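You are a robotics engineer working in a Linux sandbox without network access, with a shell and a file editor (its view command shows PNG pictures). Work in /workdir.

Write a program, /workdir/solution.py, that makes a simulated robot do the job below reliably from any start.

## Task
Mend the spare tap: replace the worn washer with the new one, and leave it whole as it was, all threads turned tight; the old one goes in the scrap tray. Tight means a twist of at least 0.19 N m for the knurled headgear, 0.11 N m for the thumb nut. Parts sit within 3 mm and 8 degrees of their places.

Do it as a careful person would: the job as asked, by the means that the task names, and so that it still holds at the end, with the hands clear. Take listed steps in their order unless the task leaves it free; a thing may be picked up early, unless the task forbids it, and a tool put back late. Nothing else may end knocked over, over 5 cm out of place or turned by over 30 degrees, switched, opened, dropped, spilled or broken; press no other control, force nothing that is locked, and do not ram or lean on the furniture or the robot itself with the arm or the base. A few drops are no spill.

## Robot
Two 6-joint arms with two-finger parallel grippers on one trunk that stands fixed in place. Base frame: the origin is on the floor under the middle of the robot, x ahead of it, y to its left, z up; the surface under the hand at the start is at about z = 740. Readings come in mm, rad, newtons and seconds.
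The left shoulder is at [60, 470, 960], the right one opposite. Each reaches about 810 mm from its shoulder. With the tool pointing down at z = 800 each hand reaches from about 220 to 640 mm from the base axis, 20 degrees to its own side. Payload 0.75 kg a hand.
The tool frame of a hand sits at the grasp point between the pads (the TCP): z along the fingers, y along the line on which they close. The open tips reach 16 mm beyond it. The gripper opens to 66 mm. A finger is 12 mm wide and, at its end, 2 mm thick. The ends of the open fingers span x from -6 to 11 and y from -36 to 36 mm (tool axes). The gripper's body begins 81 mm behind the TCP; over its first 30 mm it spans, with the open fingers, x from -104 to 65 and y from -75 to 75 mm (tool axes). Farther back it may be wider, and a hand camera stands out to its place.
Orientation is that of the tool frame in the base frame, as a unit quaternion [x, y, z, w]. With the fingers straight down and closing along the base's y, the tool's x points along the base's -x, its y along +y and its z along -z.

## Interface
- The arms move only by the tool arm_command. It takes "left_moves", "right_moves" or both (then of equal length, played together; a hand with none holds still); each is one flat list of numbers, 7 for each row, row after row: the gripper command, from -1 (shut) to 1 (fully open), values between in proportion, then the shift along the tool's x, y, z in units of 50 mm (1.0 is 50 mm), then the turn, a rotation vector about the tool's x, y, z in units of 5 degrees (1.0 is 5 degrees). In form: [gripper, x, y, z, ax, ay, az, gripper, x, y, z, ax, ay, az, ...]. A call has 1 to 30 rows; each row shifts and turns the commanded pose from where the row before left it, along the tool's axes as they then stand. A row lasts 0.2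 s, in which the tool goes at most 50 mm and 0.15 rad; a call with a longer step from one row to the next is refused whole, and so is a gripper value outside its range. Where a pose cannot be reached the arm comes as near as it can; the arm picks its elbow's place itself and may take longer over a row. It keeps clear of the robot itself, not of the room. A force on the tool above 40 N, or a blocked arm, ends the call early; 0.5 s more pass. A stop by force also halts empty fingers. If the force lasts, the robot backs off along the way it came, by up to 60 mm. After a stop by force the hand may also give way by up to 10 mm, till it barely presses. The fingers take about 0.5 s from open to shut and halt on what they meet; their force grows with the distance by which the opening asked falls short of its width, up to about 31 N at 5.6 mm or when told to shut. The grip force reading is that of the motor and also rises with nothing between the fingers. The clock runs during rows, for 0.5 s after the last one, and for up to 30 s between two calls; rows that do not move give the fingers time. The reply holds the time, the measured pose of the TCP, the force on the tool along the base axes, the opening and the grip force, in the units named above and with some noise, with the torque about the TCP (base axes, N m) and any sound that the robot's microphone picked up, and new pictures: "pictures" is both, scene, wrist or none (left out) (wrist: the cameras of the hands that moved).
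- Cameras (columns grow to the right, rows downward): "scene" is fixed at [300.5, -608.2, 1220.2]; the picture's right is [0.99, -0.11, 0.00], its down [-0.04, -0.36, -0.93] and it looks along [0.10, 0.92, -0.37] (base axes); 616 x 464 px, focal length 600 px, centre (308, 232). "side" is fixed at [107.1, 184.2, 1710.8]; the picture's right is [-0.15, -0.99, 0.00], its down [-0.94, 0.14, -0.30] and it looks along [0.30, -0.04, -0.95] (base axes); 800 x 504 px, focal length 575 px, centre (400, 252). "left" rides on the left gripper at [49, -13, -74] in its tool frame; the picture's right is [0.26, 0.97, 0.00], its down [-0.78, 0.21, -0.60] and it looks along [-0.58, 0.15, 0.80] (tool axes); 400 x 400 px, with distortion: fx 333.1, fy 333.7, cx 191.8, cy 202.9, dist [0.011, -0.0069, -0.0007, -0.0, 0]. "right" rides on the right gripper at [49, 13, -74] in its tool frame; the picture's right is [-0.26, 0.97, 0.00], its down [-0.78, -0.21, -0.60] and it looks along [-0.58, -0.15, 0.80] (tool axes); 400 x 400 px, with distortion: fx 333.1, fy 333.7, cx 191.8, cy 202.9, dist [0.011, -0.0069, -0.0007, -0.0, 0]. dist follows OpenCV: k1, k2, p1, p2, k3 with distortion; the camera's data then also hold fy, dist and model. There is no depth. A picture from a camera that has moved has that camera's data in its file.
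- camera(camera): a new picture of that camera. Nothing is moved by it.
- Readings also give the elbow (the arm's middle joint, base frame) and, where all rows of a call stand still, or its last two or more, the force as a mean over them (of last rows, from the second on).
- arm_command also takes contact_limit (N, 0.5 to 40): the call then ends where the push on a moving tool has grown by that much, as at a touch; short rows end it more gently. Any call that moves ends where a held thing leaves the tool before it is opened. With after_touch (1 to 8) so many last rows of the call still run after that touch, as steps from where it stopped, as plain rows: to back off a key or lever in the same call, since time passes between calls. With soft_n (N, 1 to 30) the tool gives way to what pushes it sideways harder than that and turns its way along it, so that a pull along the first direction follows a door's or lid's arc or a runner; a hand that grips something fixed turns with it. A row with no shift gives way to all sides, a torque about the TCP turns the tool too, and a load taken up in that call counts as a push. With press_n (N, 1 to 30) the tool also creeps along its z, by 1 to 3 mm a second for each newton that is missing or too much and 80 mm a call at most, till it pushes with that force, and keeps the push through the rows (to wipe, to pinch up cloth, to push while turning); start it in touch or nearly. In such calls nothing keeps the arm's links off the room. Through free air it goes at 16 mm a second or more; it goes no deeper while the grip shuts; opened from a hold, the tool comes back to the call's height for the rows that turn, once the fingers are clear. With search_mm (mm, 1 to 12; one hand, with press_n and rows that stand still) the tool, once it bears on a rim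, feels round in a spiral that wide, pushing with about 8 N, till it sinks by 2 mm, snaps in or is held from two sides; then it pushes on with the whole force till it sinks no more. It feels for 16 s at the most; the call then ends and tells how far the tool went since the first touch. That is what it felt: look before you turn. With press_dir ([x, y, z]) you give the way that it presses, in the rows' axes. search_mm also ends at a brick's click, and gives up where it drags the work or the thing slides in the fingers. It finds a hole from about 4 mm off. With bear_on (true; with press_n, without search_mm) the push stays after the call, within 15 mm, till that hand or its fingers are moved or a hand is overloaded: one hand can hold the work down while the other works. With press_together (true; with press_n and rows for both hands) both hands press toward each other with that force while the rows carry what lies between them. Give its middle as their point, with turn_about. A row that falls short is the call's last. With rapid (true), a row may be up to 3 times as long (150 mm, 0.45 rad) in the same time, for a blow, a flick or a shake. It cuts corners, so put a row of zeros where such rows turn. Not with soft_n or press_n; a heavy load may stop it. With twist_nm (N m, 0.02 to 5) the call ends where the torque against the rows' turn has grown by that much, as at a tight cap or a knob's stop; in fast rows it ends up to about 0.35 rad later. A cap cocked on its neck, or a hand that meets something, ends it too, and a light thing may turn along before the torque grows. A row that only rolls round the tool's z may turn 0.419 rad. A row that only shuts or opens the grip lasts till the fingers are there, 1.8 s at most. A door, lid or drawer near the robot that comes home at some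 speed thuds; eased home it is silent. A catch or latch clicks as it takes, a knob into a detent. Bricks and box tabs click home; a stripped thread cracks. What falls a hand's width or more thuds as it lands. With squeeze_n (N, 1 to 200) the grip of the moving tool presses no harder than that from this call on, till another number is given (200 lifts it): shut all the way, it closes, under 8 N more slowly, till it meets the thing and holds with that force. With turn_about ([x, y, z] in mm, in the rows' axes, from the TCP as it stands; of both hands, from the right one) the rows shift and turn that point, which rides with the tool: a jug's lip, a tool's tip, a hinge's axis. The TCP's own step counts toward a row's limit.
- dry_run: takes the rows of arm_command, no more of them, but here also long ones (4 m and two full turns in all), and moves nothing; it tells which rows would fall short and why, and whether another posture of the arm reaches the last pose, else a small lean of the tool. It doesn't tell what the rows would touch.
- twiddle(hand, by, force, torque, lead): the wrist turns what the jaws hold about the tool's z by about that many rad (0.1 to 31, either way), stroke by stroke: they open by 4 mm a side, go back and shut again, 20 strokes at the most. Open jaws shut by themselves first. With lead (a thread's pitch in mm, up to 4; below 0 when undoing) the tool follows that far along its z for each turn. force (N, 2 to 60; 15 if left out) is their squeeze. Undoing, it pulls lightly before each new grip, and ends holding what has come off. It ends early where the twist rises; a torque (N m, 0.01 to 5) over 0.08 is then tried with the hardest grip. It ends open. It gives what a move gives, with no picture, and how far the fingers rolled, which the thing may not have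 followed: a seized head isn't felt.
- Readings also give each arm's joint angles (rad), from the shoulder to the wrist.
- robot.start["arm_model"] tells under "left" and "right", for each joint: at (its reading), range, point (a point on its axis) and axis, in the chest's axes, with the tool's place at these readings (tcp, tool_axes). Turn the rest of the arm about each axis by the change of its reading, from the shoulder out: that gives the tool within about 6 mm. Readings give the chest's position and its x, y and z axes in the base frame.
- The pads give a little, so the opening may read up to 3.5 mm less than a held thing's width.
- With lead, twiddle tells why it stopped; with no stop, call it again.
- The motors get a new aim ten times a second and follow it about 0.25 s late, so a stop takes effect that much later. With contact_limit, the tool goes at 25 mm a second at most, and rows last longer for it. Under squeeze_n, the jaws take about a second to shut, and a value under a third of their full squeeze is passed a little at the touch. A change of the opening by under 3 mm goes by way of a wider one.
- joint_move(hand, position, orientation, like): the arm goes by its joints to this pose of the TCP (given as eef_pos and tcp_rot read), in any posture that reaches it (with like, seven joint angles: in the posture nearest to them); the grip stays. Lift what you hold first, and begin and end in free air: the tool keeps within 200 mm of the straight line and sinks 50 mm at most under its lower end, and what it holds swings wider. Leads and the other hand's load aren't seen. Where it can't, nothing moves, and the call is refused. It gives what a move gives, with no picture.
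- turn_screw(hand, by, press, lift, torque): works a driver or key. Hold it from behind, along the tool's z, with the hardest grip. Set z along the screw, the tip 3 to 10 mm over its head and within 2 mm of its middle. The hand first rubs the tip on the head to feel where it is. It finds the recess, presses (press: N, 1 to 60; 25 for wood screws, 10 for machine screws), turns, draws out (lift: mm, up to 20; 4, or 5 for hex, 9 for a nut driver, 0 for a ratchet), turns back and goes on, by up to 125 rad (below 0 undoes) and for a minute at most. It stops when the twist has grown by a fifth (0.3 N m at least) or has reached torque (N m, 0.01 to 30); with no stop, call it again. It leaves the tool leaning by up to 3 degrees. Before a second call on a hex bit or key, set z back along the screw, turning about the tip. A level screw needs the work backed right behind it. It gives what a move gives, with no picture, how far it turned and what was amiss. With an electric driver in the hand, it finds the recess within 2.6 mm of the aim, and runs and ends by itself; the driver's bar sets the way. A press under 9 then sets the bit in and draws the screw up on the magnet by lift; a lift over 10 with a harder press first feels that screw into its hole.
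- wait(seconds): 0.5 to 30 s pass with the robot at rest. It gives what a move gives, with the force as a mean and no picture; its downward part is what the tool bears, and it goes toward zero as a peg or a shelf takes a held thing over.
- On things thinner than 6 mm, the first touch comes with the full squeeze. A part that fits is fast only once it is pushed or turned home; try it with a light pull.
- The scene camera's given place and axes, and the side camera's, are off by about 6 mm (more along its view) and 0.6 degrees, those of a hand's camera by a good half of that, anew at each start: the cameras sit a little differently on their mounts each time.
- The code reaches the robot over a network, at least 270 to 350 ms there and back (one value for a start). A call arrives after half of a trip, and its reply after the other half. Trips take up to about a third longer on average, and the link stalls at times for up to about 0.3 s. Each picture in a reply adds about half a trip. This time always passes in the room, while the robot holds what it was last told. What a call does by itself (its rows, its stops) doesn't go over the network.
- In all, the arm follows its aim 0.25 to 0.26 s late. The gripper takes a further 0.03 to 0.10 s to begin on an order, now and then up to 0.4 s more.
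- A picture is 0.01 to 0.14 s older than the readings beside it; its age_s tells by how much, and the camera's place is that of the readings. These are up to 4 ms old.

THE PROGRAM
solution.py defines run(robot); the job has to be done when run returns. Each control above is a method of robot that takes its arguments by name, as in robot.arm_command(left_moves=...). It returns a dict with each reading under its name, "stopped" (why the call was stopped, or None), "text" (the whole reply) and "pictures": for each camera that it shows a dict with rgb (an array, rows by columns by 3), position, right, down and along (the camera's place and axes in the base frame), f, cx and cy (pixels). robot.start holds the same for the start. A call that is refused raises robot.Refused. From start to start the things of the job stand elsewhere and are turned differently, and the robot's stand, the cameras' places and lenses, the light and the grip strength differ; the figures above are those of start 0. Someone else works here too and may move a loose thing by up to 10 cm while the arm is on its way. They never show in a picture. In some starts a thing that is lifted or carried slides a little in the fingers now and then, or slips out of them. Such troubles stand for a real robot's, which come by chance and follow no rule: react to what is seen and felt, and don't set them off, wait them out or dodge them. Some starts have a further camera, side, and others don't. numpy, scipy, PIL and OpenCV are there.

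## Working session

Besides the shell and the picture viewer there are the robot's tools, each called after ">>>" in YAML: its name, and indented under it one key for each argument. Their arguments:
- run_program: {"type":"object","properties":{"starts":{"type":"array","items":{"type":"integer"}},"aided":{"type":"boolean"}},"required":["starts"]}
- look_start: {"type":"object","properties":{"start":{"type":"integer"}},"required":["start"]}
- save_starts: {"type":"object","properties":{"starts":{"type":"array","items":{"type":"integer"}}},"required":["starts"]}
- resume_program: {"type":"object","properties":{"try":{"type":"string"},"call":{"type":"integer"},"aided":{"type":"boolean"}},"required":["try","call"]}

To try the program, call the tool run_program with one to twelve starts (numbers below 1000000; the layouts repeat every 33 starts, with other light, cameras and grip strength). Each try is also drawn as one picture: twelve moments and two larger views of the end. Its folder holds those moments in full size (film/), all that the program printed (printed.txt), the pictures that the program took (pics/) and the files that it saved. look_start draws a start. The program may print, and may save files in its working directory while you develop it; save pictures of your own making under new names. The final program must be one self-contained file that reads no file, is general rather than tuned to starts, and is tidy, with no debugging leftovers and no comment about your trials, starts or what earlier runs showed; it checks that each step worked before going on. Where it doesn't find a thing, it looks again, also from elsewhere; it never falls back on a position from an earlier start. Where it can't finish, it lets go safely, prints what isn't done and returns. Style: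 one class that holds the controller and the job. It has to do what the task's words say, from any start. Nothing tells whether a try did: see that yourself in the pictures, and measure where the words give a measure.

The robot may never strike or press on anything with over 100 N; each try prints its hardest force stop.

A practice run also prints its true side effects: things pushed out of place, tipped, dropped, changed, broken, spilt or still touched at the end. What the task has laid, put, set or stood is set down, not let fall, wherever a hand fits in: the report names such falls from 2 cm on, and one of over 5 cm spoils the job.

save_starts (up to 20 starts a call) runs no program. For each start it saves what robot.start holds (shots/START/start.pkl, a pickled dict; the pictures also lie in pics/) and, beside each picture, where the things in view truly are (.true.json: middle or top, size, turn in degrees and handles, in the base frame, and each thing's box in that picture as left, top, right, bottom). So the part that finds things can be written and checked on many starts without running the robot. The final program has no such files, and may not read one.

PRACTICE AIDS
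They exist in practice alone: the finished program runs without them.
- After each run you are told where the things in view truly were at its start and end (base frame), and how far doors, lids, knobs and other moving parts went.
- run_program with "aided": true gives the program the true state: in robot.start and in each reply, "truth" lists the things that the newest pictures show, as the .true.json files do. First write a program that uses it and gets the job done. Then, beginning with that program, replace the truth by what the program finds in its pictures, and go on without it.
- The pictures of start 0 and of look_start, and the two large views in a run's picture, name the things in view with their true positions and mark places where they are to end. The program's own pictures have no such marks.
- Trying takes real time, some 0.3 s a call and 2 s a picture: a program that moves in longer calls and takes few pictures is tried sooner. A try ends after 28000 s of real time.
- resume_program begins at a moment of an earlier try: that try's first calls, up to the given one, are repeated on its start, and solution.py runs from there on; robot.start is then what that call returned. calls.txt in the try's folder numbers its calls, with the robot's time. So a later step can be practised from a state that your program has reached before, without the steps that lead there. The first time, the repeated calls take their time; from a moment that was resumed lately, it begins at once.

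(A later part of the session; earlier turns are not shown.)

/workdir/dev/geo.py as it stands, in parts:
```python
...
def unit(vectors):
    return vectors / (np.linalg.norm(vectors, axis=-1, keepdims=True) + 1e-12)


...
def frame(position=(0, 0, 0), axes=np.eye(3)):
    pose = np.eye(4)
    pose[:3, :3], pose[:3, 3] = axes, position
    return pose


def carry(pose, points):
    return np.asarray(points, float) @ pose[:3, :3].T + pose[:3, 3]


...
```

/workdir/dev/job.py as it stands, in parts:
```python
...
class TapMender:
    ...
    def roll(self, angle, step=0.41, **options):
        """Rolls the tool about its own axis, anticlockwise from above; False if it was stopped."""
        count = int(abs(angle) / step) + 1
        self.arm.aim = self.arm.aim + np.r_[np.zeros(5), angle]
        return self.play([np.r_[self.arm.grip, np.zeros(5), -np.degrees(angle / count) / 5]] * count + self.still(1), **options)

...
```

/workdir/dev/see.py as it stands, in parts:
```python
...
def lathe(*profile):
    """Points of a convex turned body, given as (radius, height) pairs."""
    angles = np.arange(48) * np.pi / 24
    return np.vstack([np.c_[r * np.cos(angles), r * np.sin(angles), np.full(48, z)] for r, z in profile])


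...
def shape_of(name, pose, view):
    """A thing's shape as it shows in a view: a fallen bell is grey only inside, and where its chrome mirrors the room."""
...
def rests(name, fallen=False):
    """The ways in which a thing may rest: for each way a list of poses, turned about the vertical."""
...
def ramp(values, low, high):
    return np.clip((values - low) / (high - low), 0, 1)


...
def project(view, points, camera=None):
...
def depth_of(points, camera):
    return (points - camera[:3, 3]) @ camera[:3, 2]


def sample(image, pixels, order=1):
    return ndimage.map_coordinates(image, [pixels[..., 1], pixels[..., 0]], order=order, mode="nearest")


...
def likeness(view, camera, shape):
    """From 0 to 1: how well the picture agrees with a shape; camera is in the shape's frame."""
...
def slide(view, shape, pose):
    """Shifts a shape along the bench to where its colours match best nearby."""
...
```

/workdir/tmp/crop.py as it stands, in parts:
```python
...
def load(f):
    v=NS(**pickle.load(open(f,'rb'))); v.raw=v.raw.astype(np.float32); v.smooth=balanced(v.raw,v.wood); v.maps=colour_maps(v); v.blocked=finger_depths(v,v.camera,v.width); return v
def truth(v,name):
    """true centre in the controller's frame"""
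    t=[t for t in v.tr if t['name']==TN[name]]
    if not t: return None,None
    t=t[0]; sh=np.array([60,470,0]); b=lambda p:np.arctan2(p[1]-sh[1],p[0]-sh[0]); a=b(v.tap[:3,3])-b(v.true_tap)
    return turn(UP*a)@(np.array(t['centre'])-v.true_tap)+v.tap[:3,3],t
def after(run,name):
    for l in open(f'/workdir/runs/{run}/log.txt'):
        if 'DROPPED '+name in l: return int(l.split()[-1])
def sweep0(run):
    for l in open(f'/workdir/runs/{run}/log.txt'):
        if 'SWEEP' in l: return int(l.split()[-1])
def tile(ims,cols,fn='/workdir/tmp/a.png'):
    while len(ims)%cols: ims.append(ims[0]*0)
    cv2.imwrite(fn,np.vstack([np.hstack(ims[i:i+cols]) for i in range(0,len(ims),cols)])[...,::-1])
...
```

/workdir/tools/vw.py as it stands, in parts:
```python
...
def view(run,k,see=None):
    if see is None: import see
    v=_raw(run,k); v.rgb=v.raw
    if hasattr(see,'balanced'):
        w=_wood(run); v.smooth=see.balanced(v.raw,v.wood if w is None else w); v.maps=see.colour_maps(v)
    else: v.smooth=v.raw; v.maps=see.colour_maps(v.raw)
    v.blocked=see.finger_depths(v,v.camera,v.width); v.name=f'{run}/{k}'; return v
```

```bash
cd /workdir; cut -c1-260 runs/073_start130/log.txt | grep -v "set_grip\|> spot\|> stayed" | sed -n 12,110p
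```

```text
[197 468s]        · move [-0.02 -1.78  2.59] [-0.32 -0.29 -0.12] <[-15.55 -66.33 122.4 ] y77 l[2.03 9.99]> j5 2.47 F[-3.7  5.9 -2.6] Mz -0.03 w 65.9
[198 470s]        · move [-1.23 -0.81  0.39] [0.15 0.03 0.1 ] <[-14.41 -67.22  87.96] y76 l[2.39 9.52]> j5 2.47 F[-0.3  0.1 -0.3] Mz 0.02 w 65.9
[199 470s]        · look 28 headgear [ 11.  -34.3] z-17.0 y92.0 t108
[199 470s]            · refit 28 {pose=<[ -8.64 -34.98   5.  ] y0 l[0. 0.]> score=0.73}
[199 470s]          < spot {pose=<[-23.71 -43.93  30.58] y16 l[52.55 14.76]> score=0.85} 
[199 470s]        < stayed False 
[199 470s]        > best_grasp headgear
[200 470s]          !! dry_run {'every row is in reach': ''}
[200 470s]        < best_grasp <[-10.38 -48.91  31.63] y4 l[11.93 30.77]> 
[201 473s]        · move [0.39 1.18 3.11] [-0.22 -0.29  0.05] <[-14.75 -68.43 121.88] y76 l[2.11 9.73]> j5 2.46 F[-0.3  0.5 -1.2] Mz 0.0 w 65.9
[202 480s]        · move [-0.29  1.4   3.83] [-0.35 -0.13  0.36] <[-38.28 -84.28 121.15] y3 l[12.03 30.98]> j5 1.16 F[ 0.8 -4.8 -0.7] Mz -0.1 w 65.9
[203 482s]        · move [ 0.4  -1.47  2.62] [-0.74 -0.24  0.  ] <[-38.93 -81.48  78.99] y4 l[11.74 31.37]> j5 1.21 F[-1.1  5.2 -0.7] Mz 0.02 w 65.9
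[204 482s]        · look 29 headgear [ 11.  -34.3] z-17.0 y92.0 t108
[204 482s]            · refit 29 {pose=<[-23.12 -43.37  30.58] y17 l[52.29 15.65]> score=0.91}
[204 482s]          < spot {pose=<[-22.84 -47.33  30.58] y29 l[47.6  26.71]> score=0.86} 
[204 482s]        < stayed True 
[204 482s]      < approach <[-328.57 -102.22 -729.37] y34 l[38.59 26.4 ]> 
[205 484s]      > settle <[-12.13 -74.73  68.41] y18 l[ 4.36 32.72]> 1.50 3 3
[205 484s]      X settle a place is out of reach
[205 484s]    X fetch a place is out of reach
[205 484s]  X take_off a place is out of reach
[206 484s]  · look 30 headgear [ 11.  -34.3] z-17.0 y92.0 t108
[206 484s]  > recover headgear
[206 484s]    > back_off
[207 487s]      · move [0.55 0.58 3.94] [-0.32 -0.23  0.29] <[-39.27 -82.81 121.03] y4 l[11.66 31.41]> j5 1.16 F[ 3.1 -9.9 -0.6] Mz 0.0 w 51.8
[207 487s]  MARK take_off ('headgear',) 207
[207 487s]  > take_off headgear
[207 487s]    > fetch headgear
[207 487s]      > approach headgear
[208 489s]        > best_grasp headgear
[209 489s]          !! dry_run {'every row is in reach': ''}
[209 489s]        < best_grasp <[-11.65 -48.06  32.66] y24 l[24.22 25.29]> 
[210 494s]        · move [ 0.19 -3.58  3.08] [-0.83 -0.16 -0.3 ] <[-51.55 -76.15 121.87] y24 l[23.96 26.08]> j5 1.72 F[-1.3  4.8 -1.3] Mz -0.01 w 65.9
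[211 496s]        · move [-1.19  0.34 -0.42] [-0.16  0.    0.07] <[-50.22 -79.94  76.38] y24 l[24.25 25.39]> j5 1.77 F[ 0.6 -3.4  0. ] Mz -0.05 w 65.9
[212 496s]        · look 31 headgear [ 11.  -34.3] z-17.0 y92.0 t108
[212 496s]            · refit 31 {pose=<[-20.96 -46.06  30.58] y31 l[46.91 27.9 ]> score=0.92}
[212 496s]          < spot {pose=<[-23.95 -46.54  30.58] y26 l[49.17 23.68]> score=0.87} 
[212 496s]        < stayed True 
[212 496s]      < approach <[-328.92  -99.92 -731.68] y17 l[33.01 10.21]> 
[213 498s]      > settle <[-33.06 -66.59  68.28] y20 l[25.75 23.73]> 1.50 3 3
[214 500s]        · move [1.25 0.31 2.44] [-0.05 -0.17 -0.14] <[-34.27 -66.92  65.85] y20 l[25.56 23.83]> j5 1.74 F[ 0.5 -3.1 -2.7] Mz 0.09 w 51.8
[215 503s]      · move [-0.53  0.97 -1.26] [ 0.31  0.15 -0.13] <[-12.31 -48.89  33.93] y20 l[25.82 23.55]> j5 1.77 F[ 1.8 -6.3 -1.5] Mz 0.09 w 51.8
[216 503s]      · look 32 headgear [ 11.  -34.3] z-17.0 y92.0 t107
[216 503s]      · refit 32 {pose=<[-22.23 -43.43  30.58] y20 l[51.15 19.04]> score=0.71}
[216 503s]      > settle <[-11.29 -45.87  32.66] y15 l[27.83 21.25]> 0.80 1.50 4
[217 506s]        · move [ 1.01  1.16 -0.12] [ 0.31 -0.16 -0.06] <[-12.27 -46.99  32.81] y15 l[27.68 21.04]> j5 1.73 F[ 1.8 -6.1 -2.1] Mz 0.04 w 51.8
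[217 506s]        · trim [ 1.01  1.16 -0.12] [ 0.31 -0.16 -0.06] <[-12.27 -46.99  32.81] y15 l[27.68 21.04]> j5 1.73 F[ 1.8 -6.1 -2.1] Mz 0.04 w 51.8
[218 508s]        · move [1.53 0.51 0.55] [ 0.07 -0.13  0.35] <[-12.82 -46.34  32.13] y15 l[27.86 21.03]> j5 1.73 F[-0.3  0.2 -1.3] Mz -0.07 w 51.8
[218 508s]        · trim [1.53 0.51 0.55] [ 0.07 -0.13  0.35] <[-12.82 -46.34  32.13] y15 l[27.86 21.03]> j5 1.73 F[-0.3  0.2 -1.3] Mz -0.07 w 51.8
[219 510s]        · move [1.4  0.49 1.02] [-0.08 -0.07 -0.04] <[-12.68 -46.37  31.64] y15 l[27.76 21.33]> j5 1.73 F[ 1.8 -9.6 -1.7] Mz 0.13 w 51.8
[219 510s]        · trim [1.4  0.49 1.02] [-0.08 -0.07 -0.04] <[-12.68 -46.37  31.64] y15 l[27.76 21.33]> j5 1.73 F[ 1.8 -9.6 -1.7] Mz 0.13 w 51.8
[220 511s]        · move [1.22 0.6  1.23] [0.12 0.07 0.04] <[-12.53 -46.44  31.43] y15 l[27.9  21.14]> j5 1.73 F[ 0.7 -8.2 -3.1] Mz 0.11 w 51.8
[220 511s]        · trim [1.22 0.6  1.23] [0.12 0.07 0.04] <[-12.53 -46.44  31.43] y15 l[27.9  21.14]> j5 1.73 F[ 0.7 -8.2 -3.1] Mz 0.11 w 51.8
[220 511s]      > close_on headgear <[-22.23 -43.43  30.58] y20 l[51.15 19.04]>
[221 513s]      < close_on  in_hand [ 7.86  4.01 -3.35] tilt [-34.57   0.09] part <[-22.23 -43.43  30.58] y20 l[51.15 19.04]> w 37.4 
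[222 513s]      · look 33 headgear [ 13.  -36.4] z-17.0 y96.0 t108
[222 513s]      · refit 33 {pose=<[-20.66 -46.39  30.58] y16 l[52.34 15.47]> score=0.82}
[223 516s]      · move [ 0.12 -2.9   0.9 ] [-0.35 -0.16  0.01] <[-24.39 -52.9   49.93] y15 l[27.7  21.48]> j5 1.71 F[-0.6  1.4 -1.6] Mz -0.05 w 37.4
[223 516s]      > look_at_load
[224 516s]        · look 34 headgear [  1.8 -43.1] z2.0 y96.0 t108
[224 516s]      < look_at_load view34 in_hand [ 6.71  0.87 -3.68]
[224 516s]    > set_aside
[224 516s]      > stand_on_bench
[224 516s]        > free_place headgear
[224 516s]        < free_place (array([310.,  -5., 740.]), np.float64(0.4845850299768219)) 
[224 516s]        > look_past [310.  -5. 740.] 0.48
[225 529s]          · move [ 1.57 -1.33  4.15] [-0.6  -0.45  0.26] <[-25.94 -51.61 130.8 ] y15 l[27.44 21.83]> j5 1.61 F[ 0.4 -2.6 -3.9] Mz -0.07 w 37.4
[226 533s]          · move [-0.45 -1.24 -0.15] [ 0.19  0.35 -0.32] <[-76.29 -74.03 170.18] y28 l[ 0.35 -0.19]> j5 1.67 F[ 0.1 -2.  -2.2] Mz 0.05 w 37.4
[226 533s]          > look_at_load
[227 533s]            · look 35 headgear [-62.9 -65.2] z99.0 y100.0 t142
[227 533s]          < look_at_load view35 in_hand [ 6.71  0.87 -3.68]
[227 533s]        < look_past view35 
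[227 533s]        > stand [310.  -5. 740.] 0.48
[228 539s]          · move [-1.57 -0.19 -0.13] [-0.14 -0.18 -0.2 ] <[ -5.88 -95.86 135.11] y28 l[39.77 18.1 ]> j5 2.07 F[-0.2 -0.3 -0.9] Mz 0.11 w 37.4
[229 541s]          · move [-1.78 -0.81 -0.83] [-0.18 -0.26  0.02] <[ -5.66 -95.27  58.49] y28 l[39.79 17.97]> j5 2.18 F[-0.8  4.4 -0.9] Mz -0.03 w 37.4
[229 541s]          > let_down [310.  -5. 740.] 0.48
[230 543s]            · move [-1.59 -1.49 -0.99] [-0.1   0.03 -0.37] <[ -5.88 -94.54  32.68] y28 l[39.85 18.19]> j5 2.22 F[ 0.6 -0.6 -0.8] Mz 0.11 w 37.4
[230 543s]            > sink <[ -7.45 -96.07  20.68] y28 l[39.95 17.87]>
[231 545s]              · move [-1.12 -1.81  1.25] [-0.21  0.07 -0.45] <[ -6.35 -94.22  26.45] y28 l[39.86 18.32]> j5 2.23 F[-0.5  3.4 -2.3] Mz 0.05 w 37.4
[231 545s]              · trim [-1.12 -1.81  1.25] [-0.21  0.07 -0.45] <[ -6.35 -94.22  26.45] y28 l[39.86 18.32]> j5 2.23 F[-0.5  3.4 -2.3] Mz 0.05 w 37.4
[232 547s]              · move [-1.23 -1.36  0.52] [-0.31 -0.09 -0.13] <[ -6.22 -94.71  23.67] y28 l[39.85 18.16]> j5 2.22 F[-1.1  6.4 -0.5] Mz 0.05 w 37.4
[232 547s]              · trim [-1.23 -1.36  0.52] [-0.31 -0.09 -0.13] <[ -6.22 -94.71  23.67] y28 l[39.85 18.16]> j5 2.22 F[-1.1  6.4 -0.5] Mz 0.05 w 37.4
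[233 548s]              · move [-1.02 -0.79 -0.59] [ 0.    0.12 -0.1 ] <[ -6.44 -95.27  21.29] y28 l[40.   17.94]> j5 2.23 F[ 0.1 -3.5 -1.2] Mz 0.12 w 37.4
[233 548s]              · trim [-1.02 -0.79 -0.59] [ 0.    0.12 -0.1 ] <[ -6.44 -95.27  21.29] y28 l[40.   17.94]> j5 2.23 F[ 0.1 -3.5 -1.2] Mz 0.12 w 37.4
[233 548s]            < sink 0.59 
[235 552s]            · move [-0.68 -1.25  1.91] [-0.4   0.28  0.17] <[ -5.7  -93.84  49.62] y28 l[40.23 18.07]> j5 2.20 F[ 0.6 -5.1 -2.7] Mz 0.03 w 52.6
```

```bash
cd /workdir/tmp && nproc && cat > q4.py <<'E'
from crop import *
import multiprocessing as mp, time
cv2.setNumThreads(1)
sets=[]
for n in (1,6,9,20,23):
    run=f'056_start{n}'; k0=after(run,'bell'); sets.append((run,list(range(k0,k0+4))+list(range(sweep0(run),sweep0(run)+10))))
sets+=[('066_start9',[32,33,34,36,37,52,53]),('066_start9',[56,57,58]),('066_start9',[64,65,66,67,68,70,71,91,92,93]),('065_start23',[41])]
H=[p for way in rests('bell',True) for p in way]
def rim(view,pose):
    cam=np.linalg.inv(pose)@view.pose; out=[]
    light=np.log(view.smooth.sum(-1)+30)
    for z,r,sign in ((0,21.5,-1),(40,7,1)):
        facing=sign*unit(cam[:3,3]-UP*z)[2]
        if facing<0.1: out+=[0,0]; continue
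        pts=lathe((r,z)); px=project(view,pts,cam); al=np.roll(px,-1,0)-np.roll(px,1,0); n=unit(al[:,::-1]*[-1,1])
        k=view.focal[0]/depth_of(np.zeros(3),cam); sh=np.linspace(-4,4,9)*k; S=np.array(np.meshgrid(sh,sh)).reshape(2,-1).T
        P=px[None]+S[:,None]; w=max(1.0,0.7*k)
        g=np.max([abs(sample(light,P+n*(o+w))-sample(light,P+n*(o-w))) for o in (-w,0,w)],axis=0)
        out+=[facing,ramp(g,0.05,0.3).mean(1).max()]
    return out
def one(a):
    i,run,k=a
    try: v=load(f'/workdir/runs/{run}/v{k:03d}.pkl')
    except FileNotFoundError: return
    c,t=truth(v,'bell')
    if c is None: return
    p=project(v,c)
    if not ((p>25)&(p<375)).all() or np.isfinite(sample(v.blocked,p[None],0))[0]: return
    R=[]; t0=time.time()
    for h in H:
        st=frame((c-carry(h,UP*20))*[1,1,0])@h; sh=shape_of('bell',st,v); sc,po=slide(v,sh,st)
        R.append([sc,likeness(v,np.linalg.inv(po)@v.pose,sh),*(carry(po,UP*20)-c)[:2],*rim(v,po)])
    s=45*333/depth_of(c,v.pose); M=np.array([[80/s,0,80-p[0]*80/s],[0,80/s,80-p[1]*80/s]])
    return dict(i=i,run=run,k=k,t=t,R=np.array(R),dist=depth_of(c,v.pose),c=c,pose=v.pose,time=time.time()-t0,im=cv2.warpAffine(v.smooth,M,(160,160),flags=cv2.INTER_CUBIC).clip(0,255).astype(np.uint8))
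if __name__=='__main__':
    with mp.Pool() as P: D=[d for d in P.map(one,[(i,run,k) for i,(run,ks) in enumerate(sets) for k in ks],1) if d]
    pickle.dump((H,D),open('q4.pkl','wb')); print(len(D),np.mean([d['time'] for d in D]),D[0]['t'])
E
time OMP_NUM_THREADS=1 python q4.py; cat > q5.py <<'E'
from crop import *
H,D=pickle.load(open('q4.pkl','rb'))
lab=[f"t{np.degrees(np.arccos(h[2,2])):.0f}a{np.degrees(np.arctan2(h[1,2],h[0,2]))*(abs(h[2,2])<.9):.0f}" for h in H]
F={'slide':lambda R:R[:,0],'like':lambda R:R[:,1],'like-d':lambda R:R[:,1]-0.01*np.hypot(R[:,2],R[:,3]),
 'like+rim':lambda R:R[:,1]+0.6*(R[:,4]>0)*(R[:,5]-0.6),'like+rim+hole':lambda R:R[:,1]+0.6*(R[:,4]>0)*(R[:,5]-0.6)+0.3*(R[:,6]>0)*(R[:,7]-0.6)}
for i in sorted({d['i'] for d in D}):
    L=[d for d in D if d['i']==i]; print('==',L[0]['run'],'tilt',L[0]['t']['tilt'],'yaw',L[0]['t']['yaw'],[(d['k'],int(d['dist'])) for d in L])
    for n,f in F.items():
        S=np.array([f(d['R']) for d in L]); m=S.mean(0); o=np.argsort(-m)
        print(f'{n:14}',' '.join(f'{lab[j]}:{m[j]:.2f}' for j in o[:4]),' | ',' '.join(lab[j] for j in S.argmax(1)))
ims=[]
for i in sorted({d['i'] for d in D}):
    row=[cv2.putText(d['im'].copy(),f"{i}:{d['k']}",(2,12),0,0.45,(255,255,0),1) for d in D if d['i']==i]; ims+=(row+[row[0]*0]*9)[:9]
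tile(ims,9)
E
python q5.py
```

```text
2
58 0.8615768120206636 {'name': 'bell cover', 'centre': [325.0, 304.0, 765.0], 'size': [48.0, 48.0, 40.0], 'yaw': 77.0, 'tilt': 112, 'foot_top_z': [726.0, 804.0]}
== 056_start1 tilt 112 yaw 77.0 [(30, 365), (50, 341), (51, 348), (54, 349), (55, 302), (56, 308), (59, 305)]
slide          t112a-45:0.68 t90a-45:0.68 t112a-30:0.67 t90a-30:0.66  |  t90a165 t90a-45 t90a-45 t90a-30 t112a-45 t132a45 t132a-120
like           t90a-45:0.70 t112a-45:0.70 t112a-30:0.69 t90a-30:0.68  |  t90a165 t90a-45 t90a-45 t90a-30 t112a-45 t132a45 t132a-120
like-d         t112a-45:0.67 t112a-30:0.66 t90a-45:0.66 t90a-30:0.64  |  t90a165 t90a-45 t90a-45 t90a-30 t112a-45 t112a-45 t112a-30
like+rim       t112a-45:0.80 t112a-30:0.74 t90a-45:0.70 t90a-30:0.68  |  t90a165 t90a-45 t112a-45 t112a-30 t112a-45 t112a-45 t112a-30
like+rim+hole  t112a-45:0.81 t112a-30:0.75 t90a-45:0.74 t90a-30:0.72  |  t112a-60 t90a-45 t90a-45 t90a-30 t112a-45 t112a-45 t112a-30
== 056_start6 tilt 90 yaw 41.0 [(30, 374), (50, 354), (51, 360), (52, 350), (54, 359), (55, 315), (56, 320), (59, 318)]
slide          t90a-45:0.80 t90a-60:0.77 t112a-45:0.75 t90a-135:0.72  |  t90a165 t90a-45 t90a45 t90a-45 t90a-45 t90a-60 t90a-60 t90a-45
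like           t90a-45:0.85 t90a-60:0.82 t112a-45:0.81 t90a135:0.77  |  t90a165 t90a-45 t90a45 t90a-45 t90a-45 t90a-45 t90a-60 t90a-45
like-d         t90a-45:0.83 t90a-60:0.80 t112a-45:0.77 t90a-30:0.72  |  t180a0 t90a-60 t90a-45 t90a-45 t90a-45 t90a-45 t90a-60 t90a-45
like+rim       t90a-45:0.89 t90a-60:0.82 t90a135:0.76 t90a45:0.74  |  t90a-135 t90a-45 t90a45 t90a-45 t90a-45 t90a-45 t90a-45 t90a-45
like+rim+hole  t90a-45:0.90 t90a-60:0.83 t90a45:0.76 t90a135:0.76  |  t90a-45 t90a-60 t90a45 t90a-45 t90a45 t90a-45 t90a-45 t90a-45
== 056_start9 tilt 131 yaw -149.0 [(29, 243), (30, 315), (50, 355), (51, 361), (52, 351), (55, 318), (56, 320), (57, 311)]
slide          t132a-90:0.71 t132a-75:0.66 t132a-105:0.63 t132a-60:0.62  |  t132a-60 t132a-60 t132a-90 t132a-90 t132a-90 t132a-90 t132a-105 t132a-90
like           t132a-90:0.74 t132a-75:0.70 t90a180:0.67 t132a-105:0.66  |  t132a-60 t132a-60 t132a-90 t132a-90 t90a-105 t132a-90 t132a-90 t90a-90
like-d         t132a-90:0.71 t132a-75:0.66 t132a-105:0.63 t132a-60:0.62  |  t132a-60 t132a-60 t132a-90 t132a-90 t132a-90 t132a-90 t132a-90 t132a-90
like+rim       t132a-90:0.79 t132a-75:0.71 t132a-105:0.68 t90a180:0.67  |  t132a-60 t132a-60 t132a-90 t132a-90 t132a-90 t132a-90 t132a-90 t90a-90
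like+rim+hole  t132a-90:0.79 t132a-75:0.71 t132a-105:0.68 t132a-60:0.65  |  t132a-60 t132a-60 t132a-90 t132a-90 t132a-90 t132a-90 t132a-90 t90a-105
== 056_start20 tilt 180 yaw 163.0 [(29, 261), (30, 332), (50, 364), (51, 369), (52, 359), (54, 368), (55, 328), (56, 327), (57, 323)]
slide          t180a0:0.71 t132a15:0.56 t132a-0:0.55 t112a-60:0.55  |  t90a135 t0a0 t180a0 t180a0 t180a0 t180a0 t132a15 t180a0 t180a0
like           t180a0:0.74 t132a15:0.62 t132a-0:0.61 t132a30:0.60  |  t180a0 t132a-45 t180a0 t180a0 t180a0 t180a0 t180a0 t180a0 t90a-45
like-d         t180a0:0.72 t132a15:0.52 t90a-45:0.52 t90a-30:0.52  |  t180a0 t180a0 t180a0 t180a0 t180a0 t180a0 t180a0 t180a0 t180a0
like+rim       t180a0:0.92 t132a-0:0.73 t132a15:0.72 t132a30:0.70  |  t112a45 t112a180 t180a0 t180a0 t180a0 t180a0 t180a0 t180a0 t180a0
like+rim+hole  t180a0:0.92 t132a-0:0.73 t132a15:0.72 t132a30:0.70  |  t112a45 t112a180 t180a0 t180a0 t180a0 t180a0 t180a0 t180a0 t180a0
== 056_start23 tilt 180 yaw 83.0 [(30, 347), (51, 348), (55, 304), (56, 307), (57, 296), (59, 307)]
slide          t180a0:0.95 t132a-120:0.59 t132a-45:0.59 t132a-105:0.59  |  t180a0 t180a0 t180a0 t180a0 t180a0 t180a0
like           t180a0:0.92 t90a165:0.59 t132a45:0.59 t132a60:0.59  |  t180a0 t180a0 t180a0 t180a0 t180a0 t180a0
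like-d         t180a0:0.88 t132a165:0.54 t90a-105:0.53 t132a-135:0.53  |  t180a0 t180a0 t180a0 t180a0 t180a0 t180a0
like+rim       t180a0:1.10 t132a60:0.66 t132a45:0.65 t132a-30:0.65  |  t180a0 t180a0 t180a0 t180a0 t180a0 t180a0
like+rim+hole  t180a0:1.10 t132a60:0.66 t132a45:0.65 t132a-30:0.65  |  t180a0 t180a0 t180a0 t180a0 t180a0 t180a0
== 066_start9 tilt 131 yaw -149.0 [(32, 354), (33, 359), (34, 349), (36, 355), (37, 161), (52, 152), (53, 158)]
slide          t132a-60:0.81 t132a-75:0.76 t132a-45:0.70 t132a-90:0.69  |  t132a-60 t112a180 t132a-60 t90a75 t132a-60 t132a-60 t132a-60
like           t132a-60:0.82 t132a-75:0.78 t132a-90:0.72 t132a-45:0.72  |  t132a-60 t132a-45 t132a-60 t90a75 t132a-60 t132a-60 t132a-60
like-d         t132a-60:0.79 t132a-75:0.75 t132a-90:0.68 t132a-45:0.67  |  t132a-60 t132a-75 t132a-60 t132a-75 t132a-75 t132a-60 t132a-60
like+rim       t132a-60:0.95 t132a-75:0.87 t132a-45:0.75 t132a-90:0.69  |  t132a-60 t132a-60 t132a-60 t132a-60 t132a-75 t132a-60 t132a-60
like+rim+hole  t132a-60:0.95 t132a-75:0.87 t132a-45:0.75 t132a-90:0.69  |  t132a-60 t132a-60 t132a-60 t132a-60 t132a-75 t132a-60 t132a-60
== 066_start9 tilt 179 yaw -170.0 [(56, 166), (57, 159), (58, 97)]
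slide          t180a0:0.94 t132a165:0.57 t132a150:0.56 t132a180:0.55  |  t180a0 t180a0 t180a0
like           t180a0:0.94 t132a165:0.64 t132a150:0.63 t132a180:0.59  |  t180a0 t180a0 t180a0
like-d         t180a0:0.92 t132a165:0.58 t132a150:0.56 t132a-105:0.53  |  t180a0 t180a0 t180a0
like+rim       t180a0:1.16 t132a165:0.79 t132a150:0.79 t132a180:0.73  |  t180a0 t180a0 t180a0
like+rim+hole  t180a0:1.16 t132a165:0.79 t132a150:0.79 t132a180:0.73  |  t180a0 t180a0 t180a0
== 066_start9 tilt 112 yaw 126.0 [(64, 154), (65, 150), (66, 347), (67, 353), (70, 353), (71, 152), (91, 155), (92, 351), (93, 353)]
slide          t112a30:0.62 t90a-75:0.61 t180a0:0.61 t90a30:0.60  |  t112a30 t90a-75 t180a0 t180a0 t90a30 t132a45 t112a30 t180a0 t180a0
like           t112a30:0.64 t90a-75:0.63 t132a30:0.63 t112a45:0.62  |  t132a75 t180a0 t132a120 t180a0 t90a30 t132a45 t112a30 t180a0 t180a0
like-d         t112a30:0.61 t112a45:0.59 t90a30:0.58 t90a45:0.57  |  t112a30 t180a0 t112a60 t180a0 t90a30 t132a30 t112a30 t180a0 t180a0
like+rim       t112a30:0.76 t112a45:0.65 t90a-75:0.62 t90a120:0.60  |  t112a30 t112a30 t112a30 t112a30 t90a30 t132a15 t112a30 t112a30 t112a30
like+rim+hole  t112a30:0.77 t90a-75:0.65 t112a45:0.65 t90a-60:0.61  |  t112a30 t112a30 t112a30 t112a30 t90a30 t132a15 t112a30 t112a30 t112a30
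== 065_start23 tilt 132 yaw 118.0 [(41, 133)]
slide          t90a30:0.78 t112a45:0.75 t90a45:0.74 t90a15:0.72  |  t90a30
like           t90a30:0.78 t90a15:0.75 t132a150:0.72 t132a135:0.72  |  t90a30
like-d         t90a30:0.74 t90a15:0.71 t90a-0:0.67 t132a45:0.66  |  t90a30
like+rim       t132a45:0.87 t90a30:0.78 t90a15:0.75 t90a45:0.70  |  t132a45
like+rim+hole  t132a45:0.87 t90a30:0.78 t90a15:0.75 t90a45:0.70  |  t132a45
real	0m30.778s
user	0m56.332s
sys	0m1.927s
```

View /workdir/tmp/a.png

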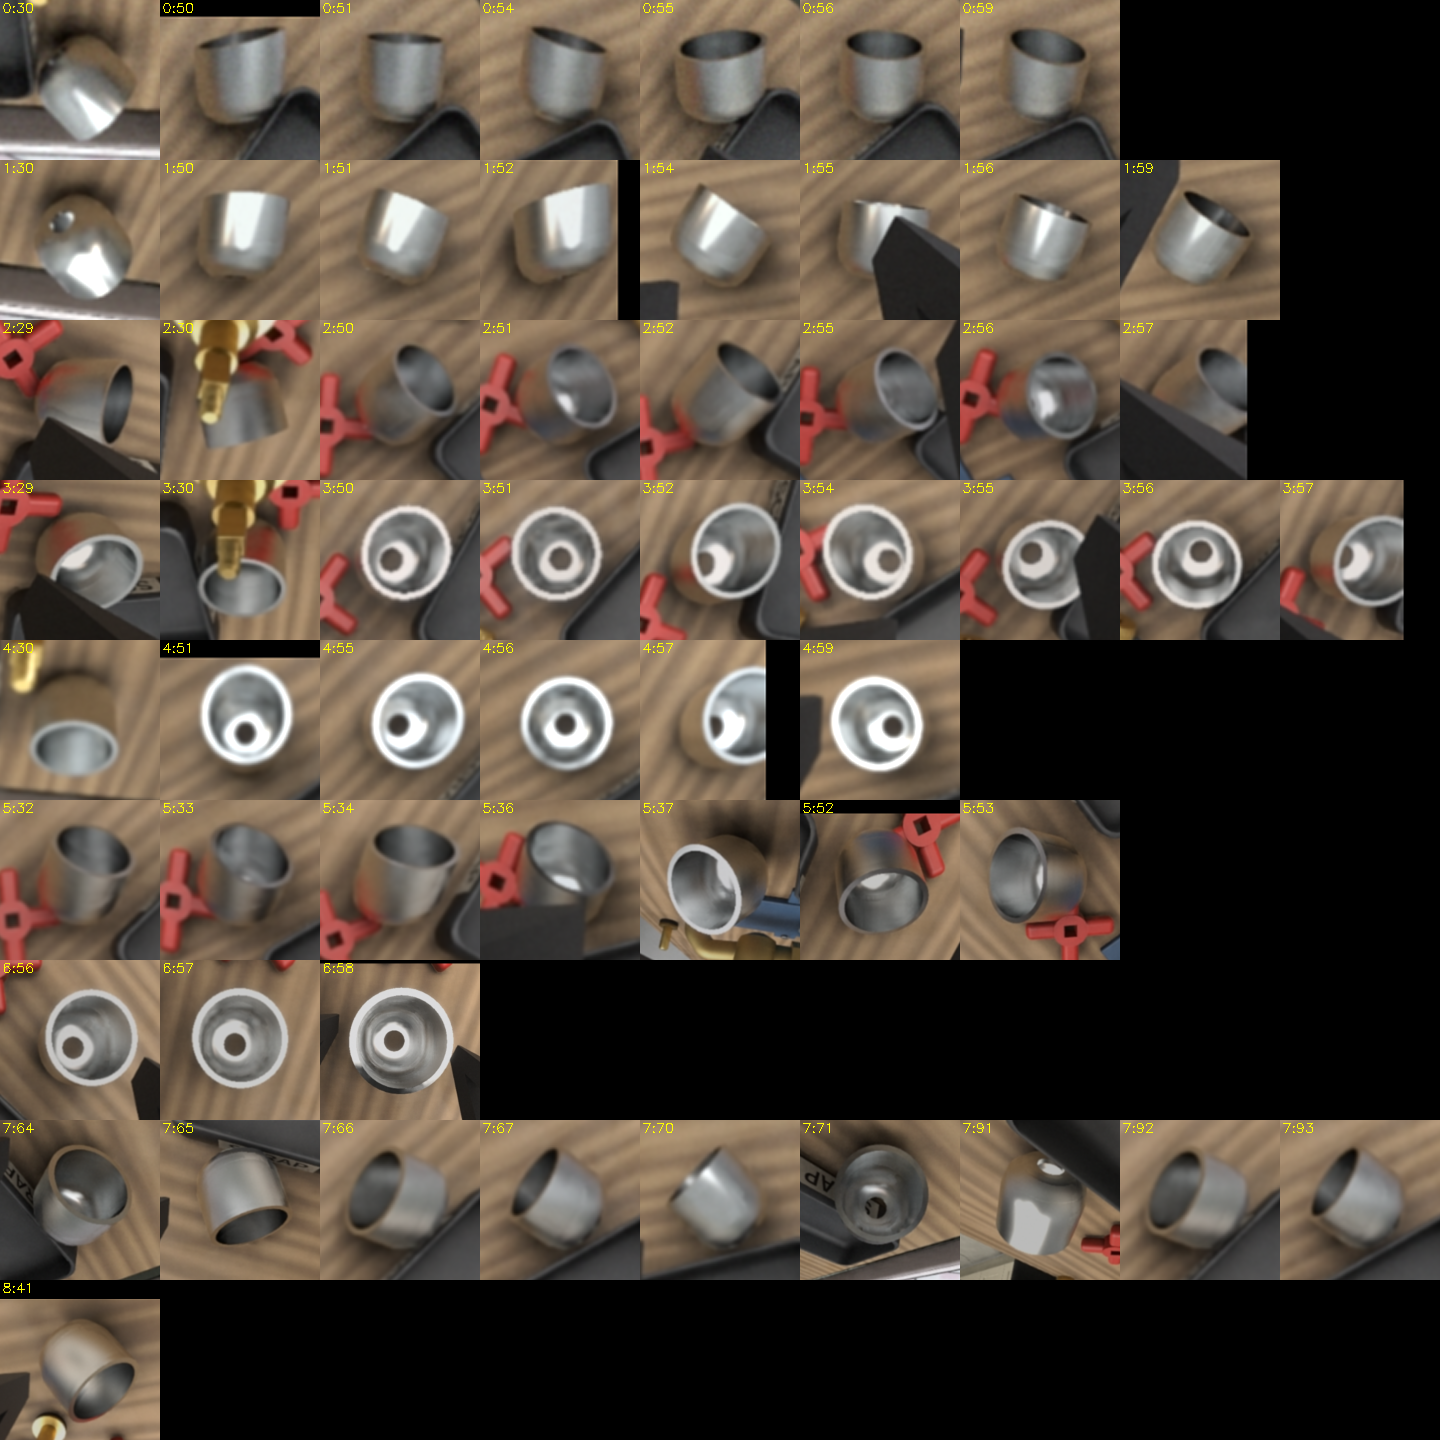

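```bash
cd /workdir; ls; wc -l dev/geo.py dev/see.py dev/job.py; cat solution.py | head -5; cat tools/build.sh; diff tmp/job_070.py dev/job.py | head -300
```

```text
dev
pics
runs
shots
solution.py
start0
tmp
tools
  135 dev/geo.py
  440 dev/see.py
 1013 dev/job.py
 1588 total
import sys; sys.path.insert(0,'/workdir/dev')
from rec2 import run
#!/bin/bash
# assembles the self-contained solution
cd /workdir
{ cat dev/geo.py; printf '\n\n# ---- what things look like\n\n'; sed '1,3d' dev/see.py; printf '\n\n# ---- the robot and the job\n\n'; sed '1,3d' dev/job.py; } > solution.py
python -c "import ast;ast.parse(open('/workdir/solution.py').read())" && wc -l solution.py
12a13,16
> def looking_at(grasp):
>     return grasp @ frame([15, 0, -65])
> 
> 
121c125
<     def rows_to(self, aim, speed=240):
---
>     def rows_to(self, aim, speed=240, stride=0.14):
126c130
<         count = int(np.ceil(max(np.linalg.norm(way) / (speed * 0.2), abs(aim - start).sum() / 0.14, 1e-6)))
---
>         count = int(np.ceil(max(np.linalg.norm(way) / (speed * 0.2), abs(aim - start).sum() / stride, 1e-6)))
135a140,149
>     def can_reach(self, grasp):
>         """Whether a dry run gets to a grasp, by way of the pose from which the part is looked at."""
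>         goals, aim = [self.joints_for(pose) for pose in (looking_at(grasp), grasp)], self.arm.aim
>         if any(goal is None for goal in goals):
>             return False
>         rows = [row for goal in goals for row in self.rows_to(goal + SAG, 600, 0.6)]
>         self.arm.aim = aim
>         reply = self.call("dry_run", **{self.arm.side + "_moves": np.ravel(rows).tolist()})
>         return "hand would fall short" not in reply["text"]
> 
463c477
<     def heights(self, without):
---
>     def heights(self, without, tap=None):
468c482
<         heights[self.cells[..., 0] < 150] = 100
---
>         heights[self.cells[..., 0] < 165] = 150
473c487,488
<         things = [(self.tap_shape(), self.tap())] + [(SHAPES[name], pose) for name, pose in self.places.items() if name != without]
---
>         things = [(SHAPES[name], pose) for name, pose in self.places.items() if name != without]
>         things.append((tap or self.tap_shape(), self.tap()))
481c496
<     def roomiest(self, choices, heights, opening):
---
>     def roomiest(self, choices, heights, opening, allowed=lambda pose: True):
493,495c508,512
<                 for spare, penalty in ((5, 15), (30, 0)):
<                     if self.joints_for(self.outward(at_height(pose, self.clear_height()), spare)) is not None:
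<                         best = min(best, (cost + penalty, pose), key=lambda choice: choice[0])
---
>                 above = at_height(pose, self.clear_height())
>                 cost += min([extra for spare, extra in ((5, 15), (30, 0))
>                              if self.joints_for(self.outward(above, spare)) is not None], default=np.inf)
>                 if cost < best[0] and allowed(pose):
>                     best = (cost, pose)
596a614,626
>     def slanted_grasps(self, name, pose):
>         """The grasps across a fallen part, also rolled about its axis and off its middle, so as to get past the tap."""
>         size = PARTS[name]
>         hand, slack = hand_points(size.opening), (size.opening - size.width) / 2 - 3
>         hulls = [ConvexHull(carry(self.tap(), points), qhull_options="QJ").equations for _, points in self.tap_shape()[2:]]
>         for (cost, level), roll, side in product(self.side_grasps(name, pose), (0, -0.3, 0.3, -0.6, 0.6), (0, -1, 1)):
>             grasp = pose @ frame(axes=turn(UP * roll)) @ np.linalg.inv(pose) @ level @ frame([0, side * slack, 0])
>             points = carry(grasp, hand)
>             lift = max(self.ground(grasp[:3, 3]) - points[:, 2].min(), 0) if roll else 0
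>             if lift < 4:
>                 room = min((points @ hull[:, :3].T + hull[:, 3]).max(1).min() for hull in hulls)
>                 yield cost + 100 * abs(roll) + 45 * abs(side) + 15 * lift + 25 * max(6 - room, 0), raised(grasp, lift)
> 
599c629,632
<         grasps = self.side_grasps if lying(self.places[name]) else self.top_grasps
---
>         if lying(self.places[name]):
>             grasps, heights = self.slanted_grasps, self.heights(name, tap=SHAPES["body"][:2])
>         else:
>             grasps, heights = self.top_grasps, self.heights(name)
602c635
<         self.tried_grasps.append(self.roomiest(choices, self.heights(name), PARTS[name].opening)[1])
---
>         self.tried_grasps.append(self.roomiest(choices, heights, PARTS[name].opening, self.can_reach)[1])
612c645
<             self.travel(grasp @ frame([15, 0, -65]))
---
>             self.travel(looking_at(grasp))
621a655,656
>         grasp, fallen = self.places[name] @ relative, lying(self.places[name])
>         back = -grasp[:3, 2] if fallen else UP
623,624c658,659
<         self.settle(raised(self.places[name] @ relative, height_of(name) + FINGERTIP + 6 - PARTS[name].hold), 1.5, 3, 3)
<         self.move(self.places[name] @ relative, 80)
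---
>         self.settle(frame(back * (45 if fallen else height_of(name) + FINGERTIP + 6 - PARTS[name].hold)) @ grasp, 1.5, 3, 3)
>         arrived = self.move(grasp, 40, free=False) if fallen else self.move(grasp, 80)
629c664,665
<         self.settle(seen.pose @ relative, 0.8, 1.5, 4)
---
>         if arrived:
>             self.settle(seen.pose @ relative, 0.8, 1.5, 4)
630a667,669
>         if fallen:
>             aside = carry(self.in_hand, UP * PARTS[name].waist)[1] * (abs(self.in_hand[1, 2]) < 0.7)
>             seen.pose = frame(-aside * self.tool()[:3, 1] * [1, 1, 0]) @ seen.pose
633c672
<         if name == "headgear" and not lying(pose):
---
>         if name == "headgear" and not fallen:
638c677
<             self.move(raised(self.tool(), 25), 80)
---
>             self.move(frame(back * 25) @ self.tool(), 80)
641c680
<             if lying(pose) or self.held_width > PARTS[name].width - 4 and self.in_hand[2, 3] < gripped[2, 3] + 7:
---
>             if fallen or self.held_width > PARTS[name].width - 4 and self.in_hand[2, 3] < gripped[2, 3] + 7:
896c935
<         self.set_grip(size.opening)
---
>         self.set_grip(size.width + 7 if "washer" in name else size.opening)
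```

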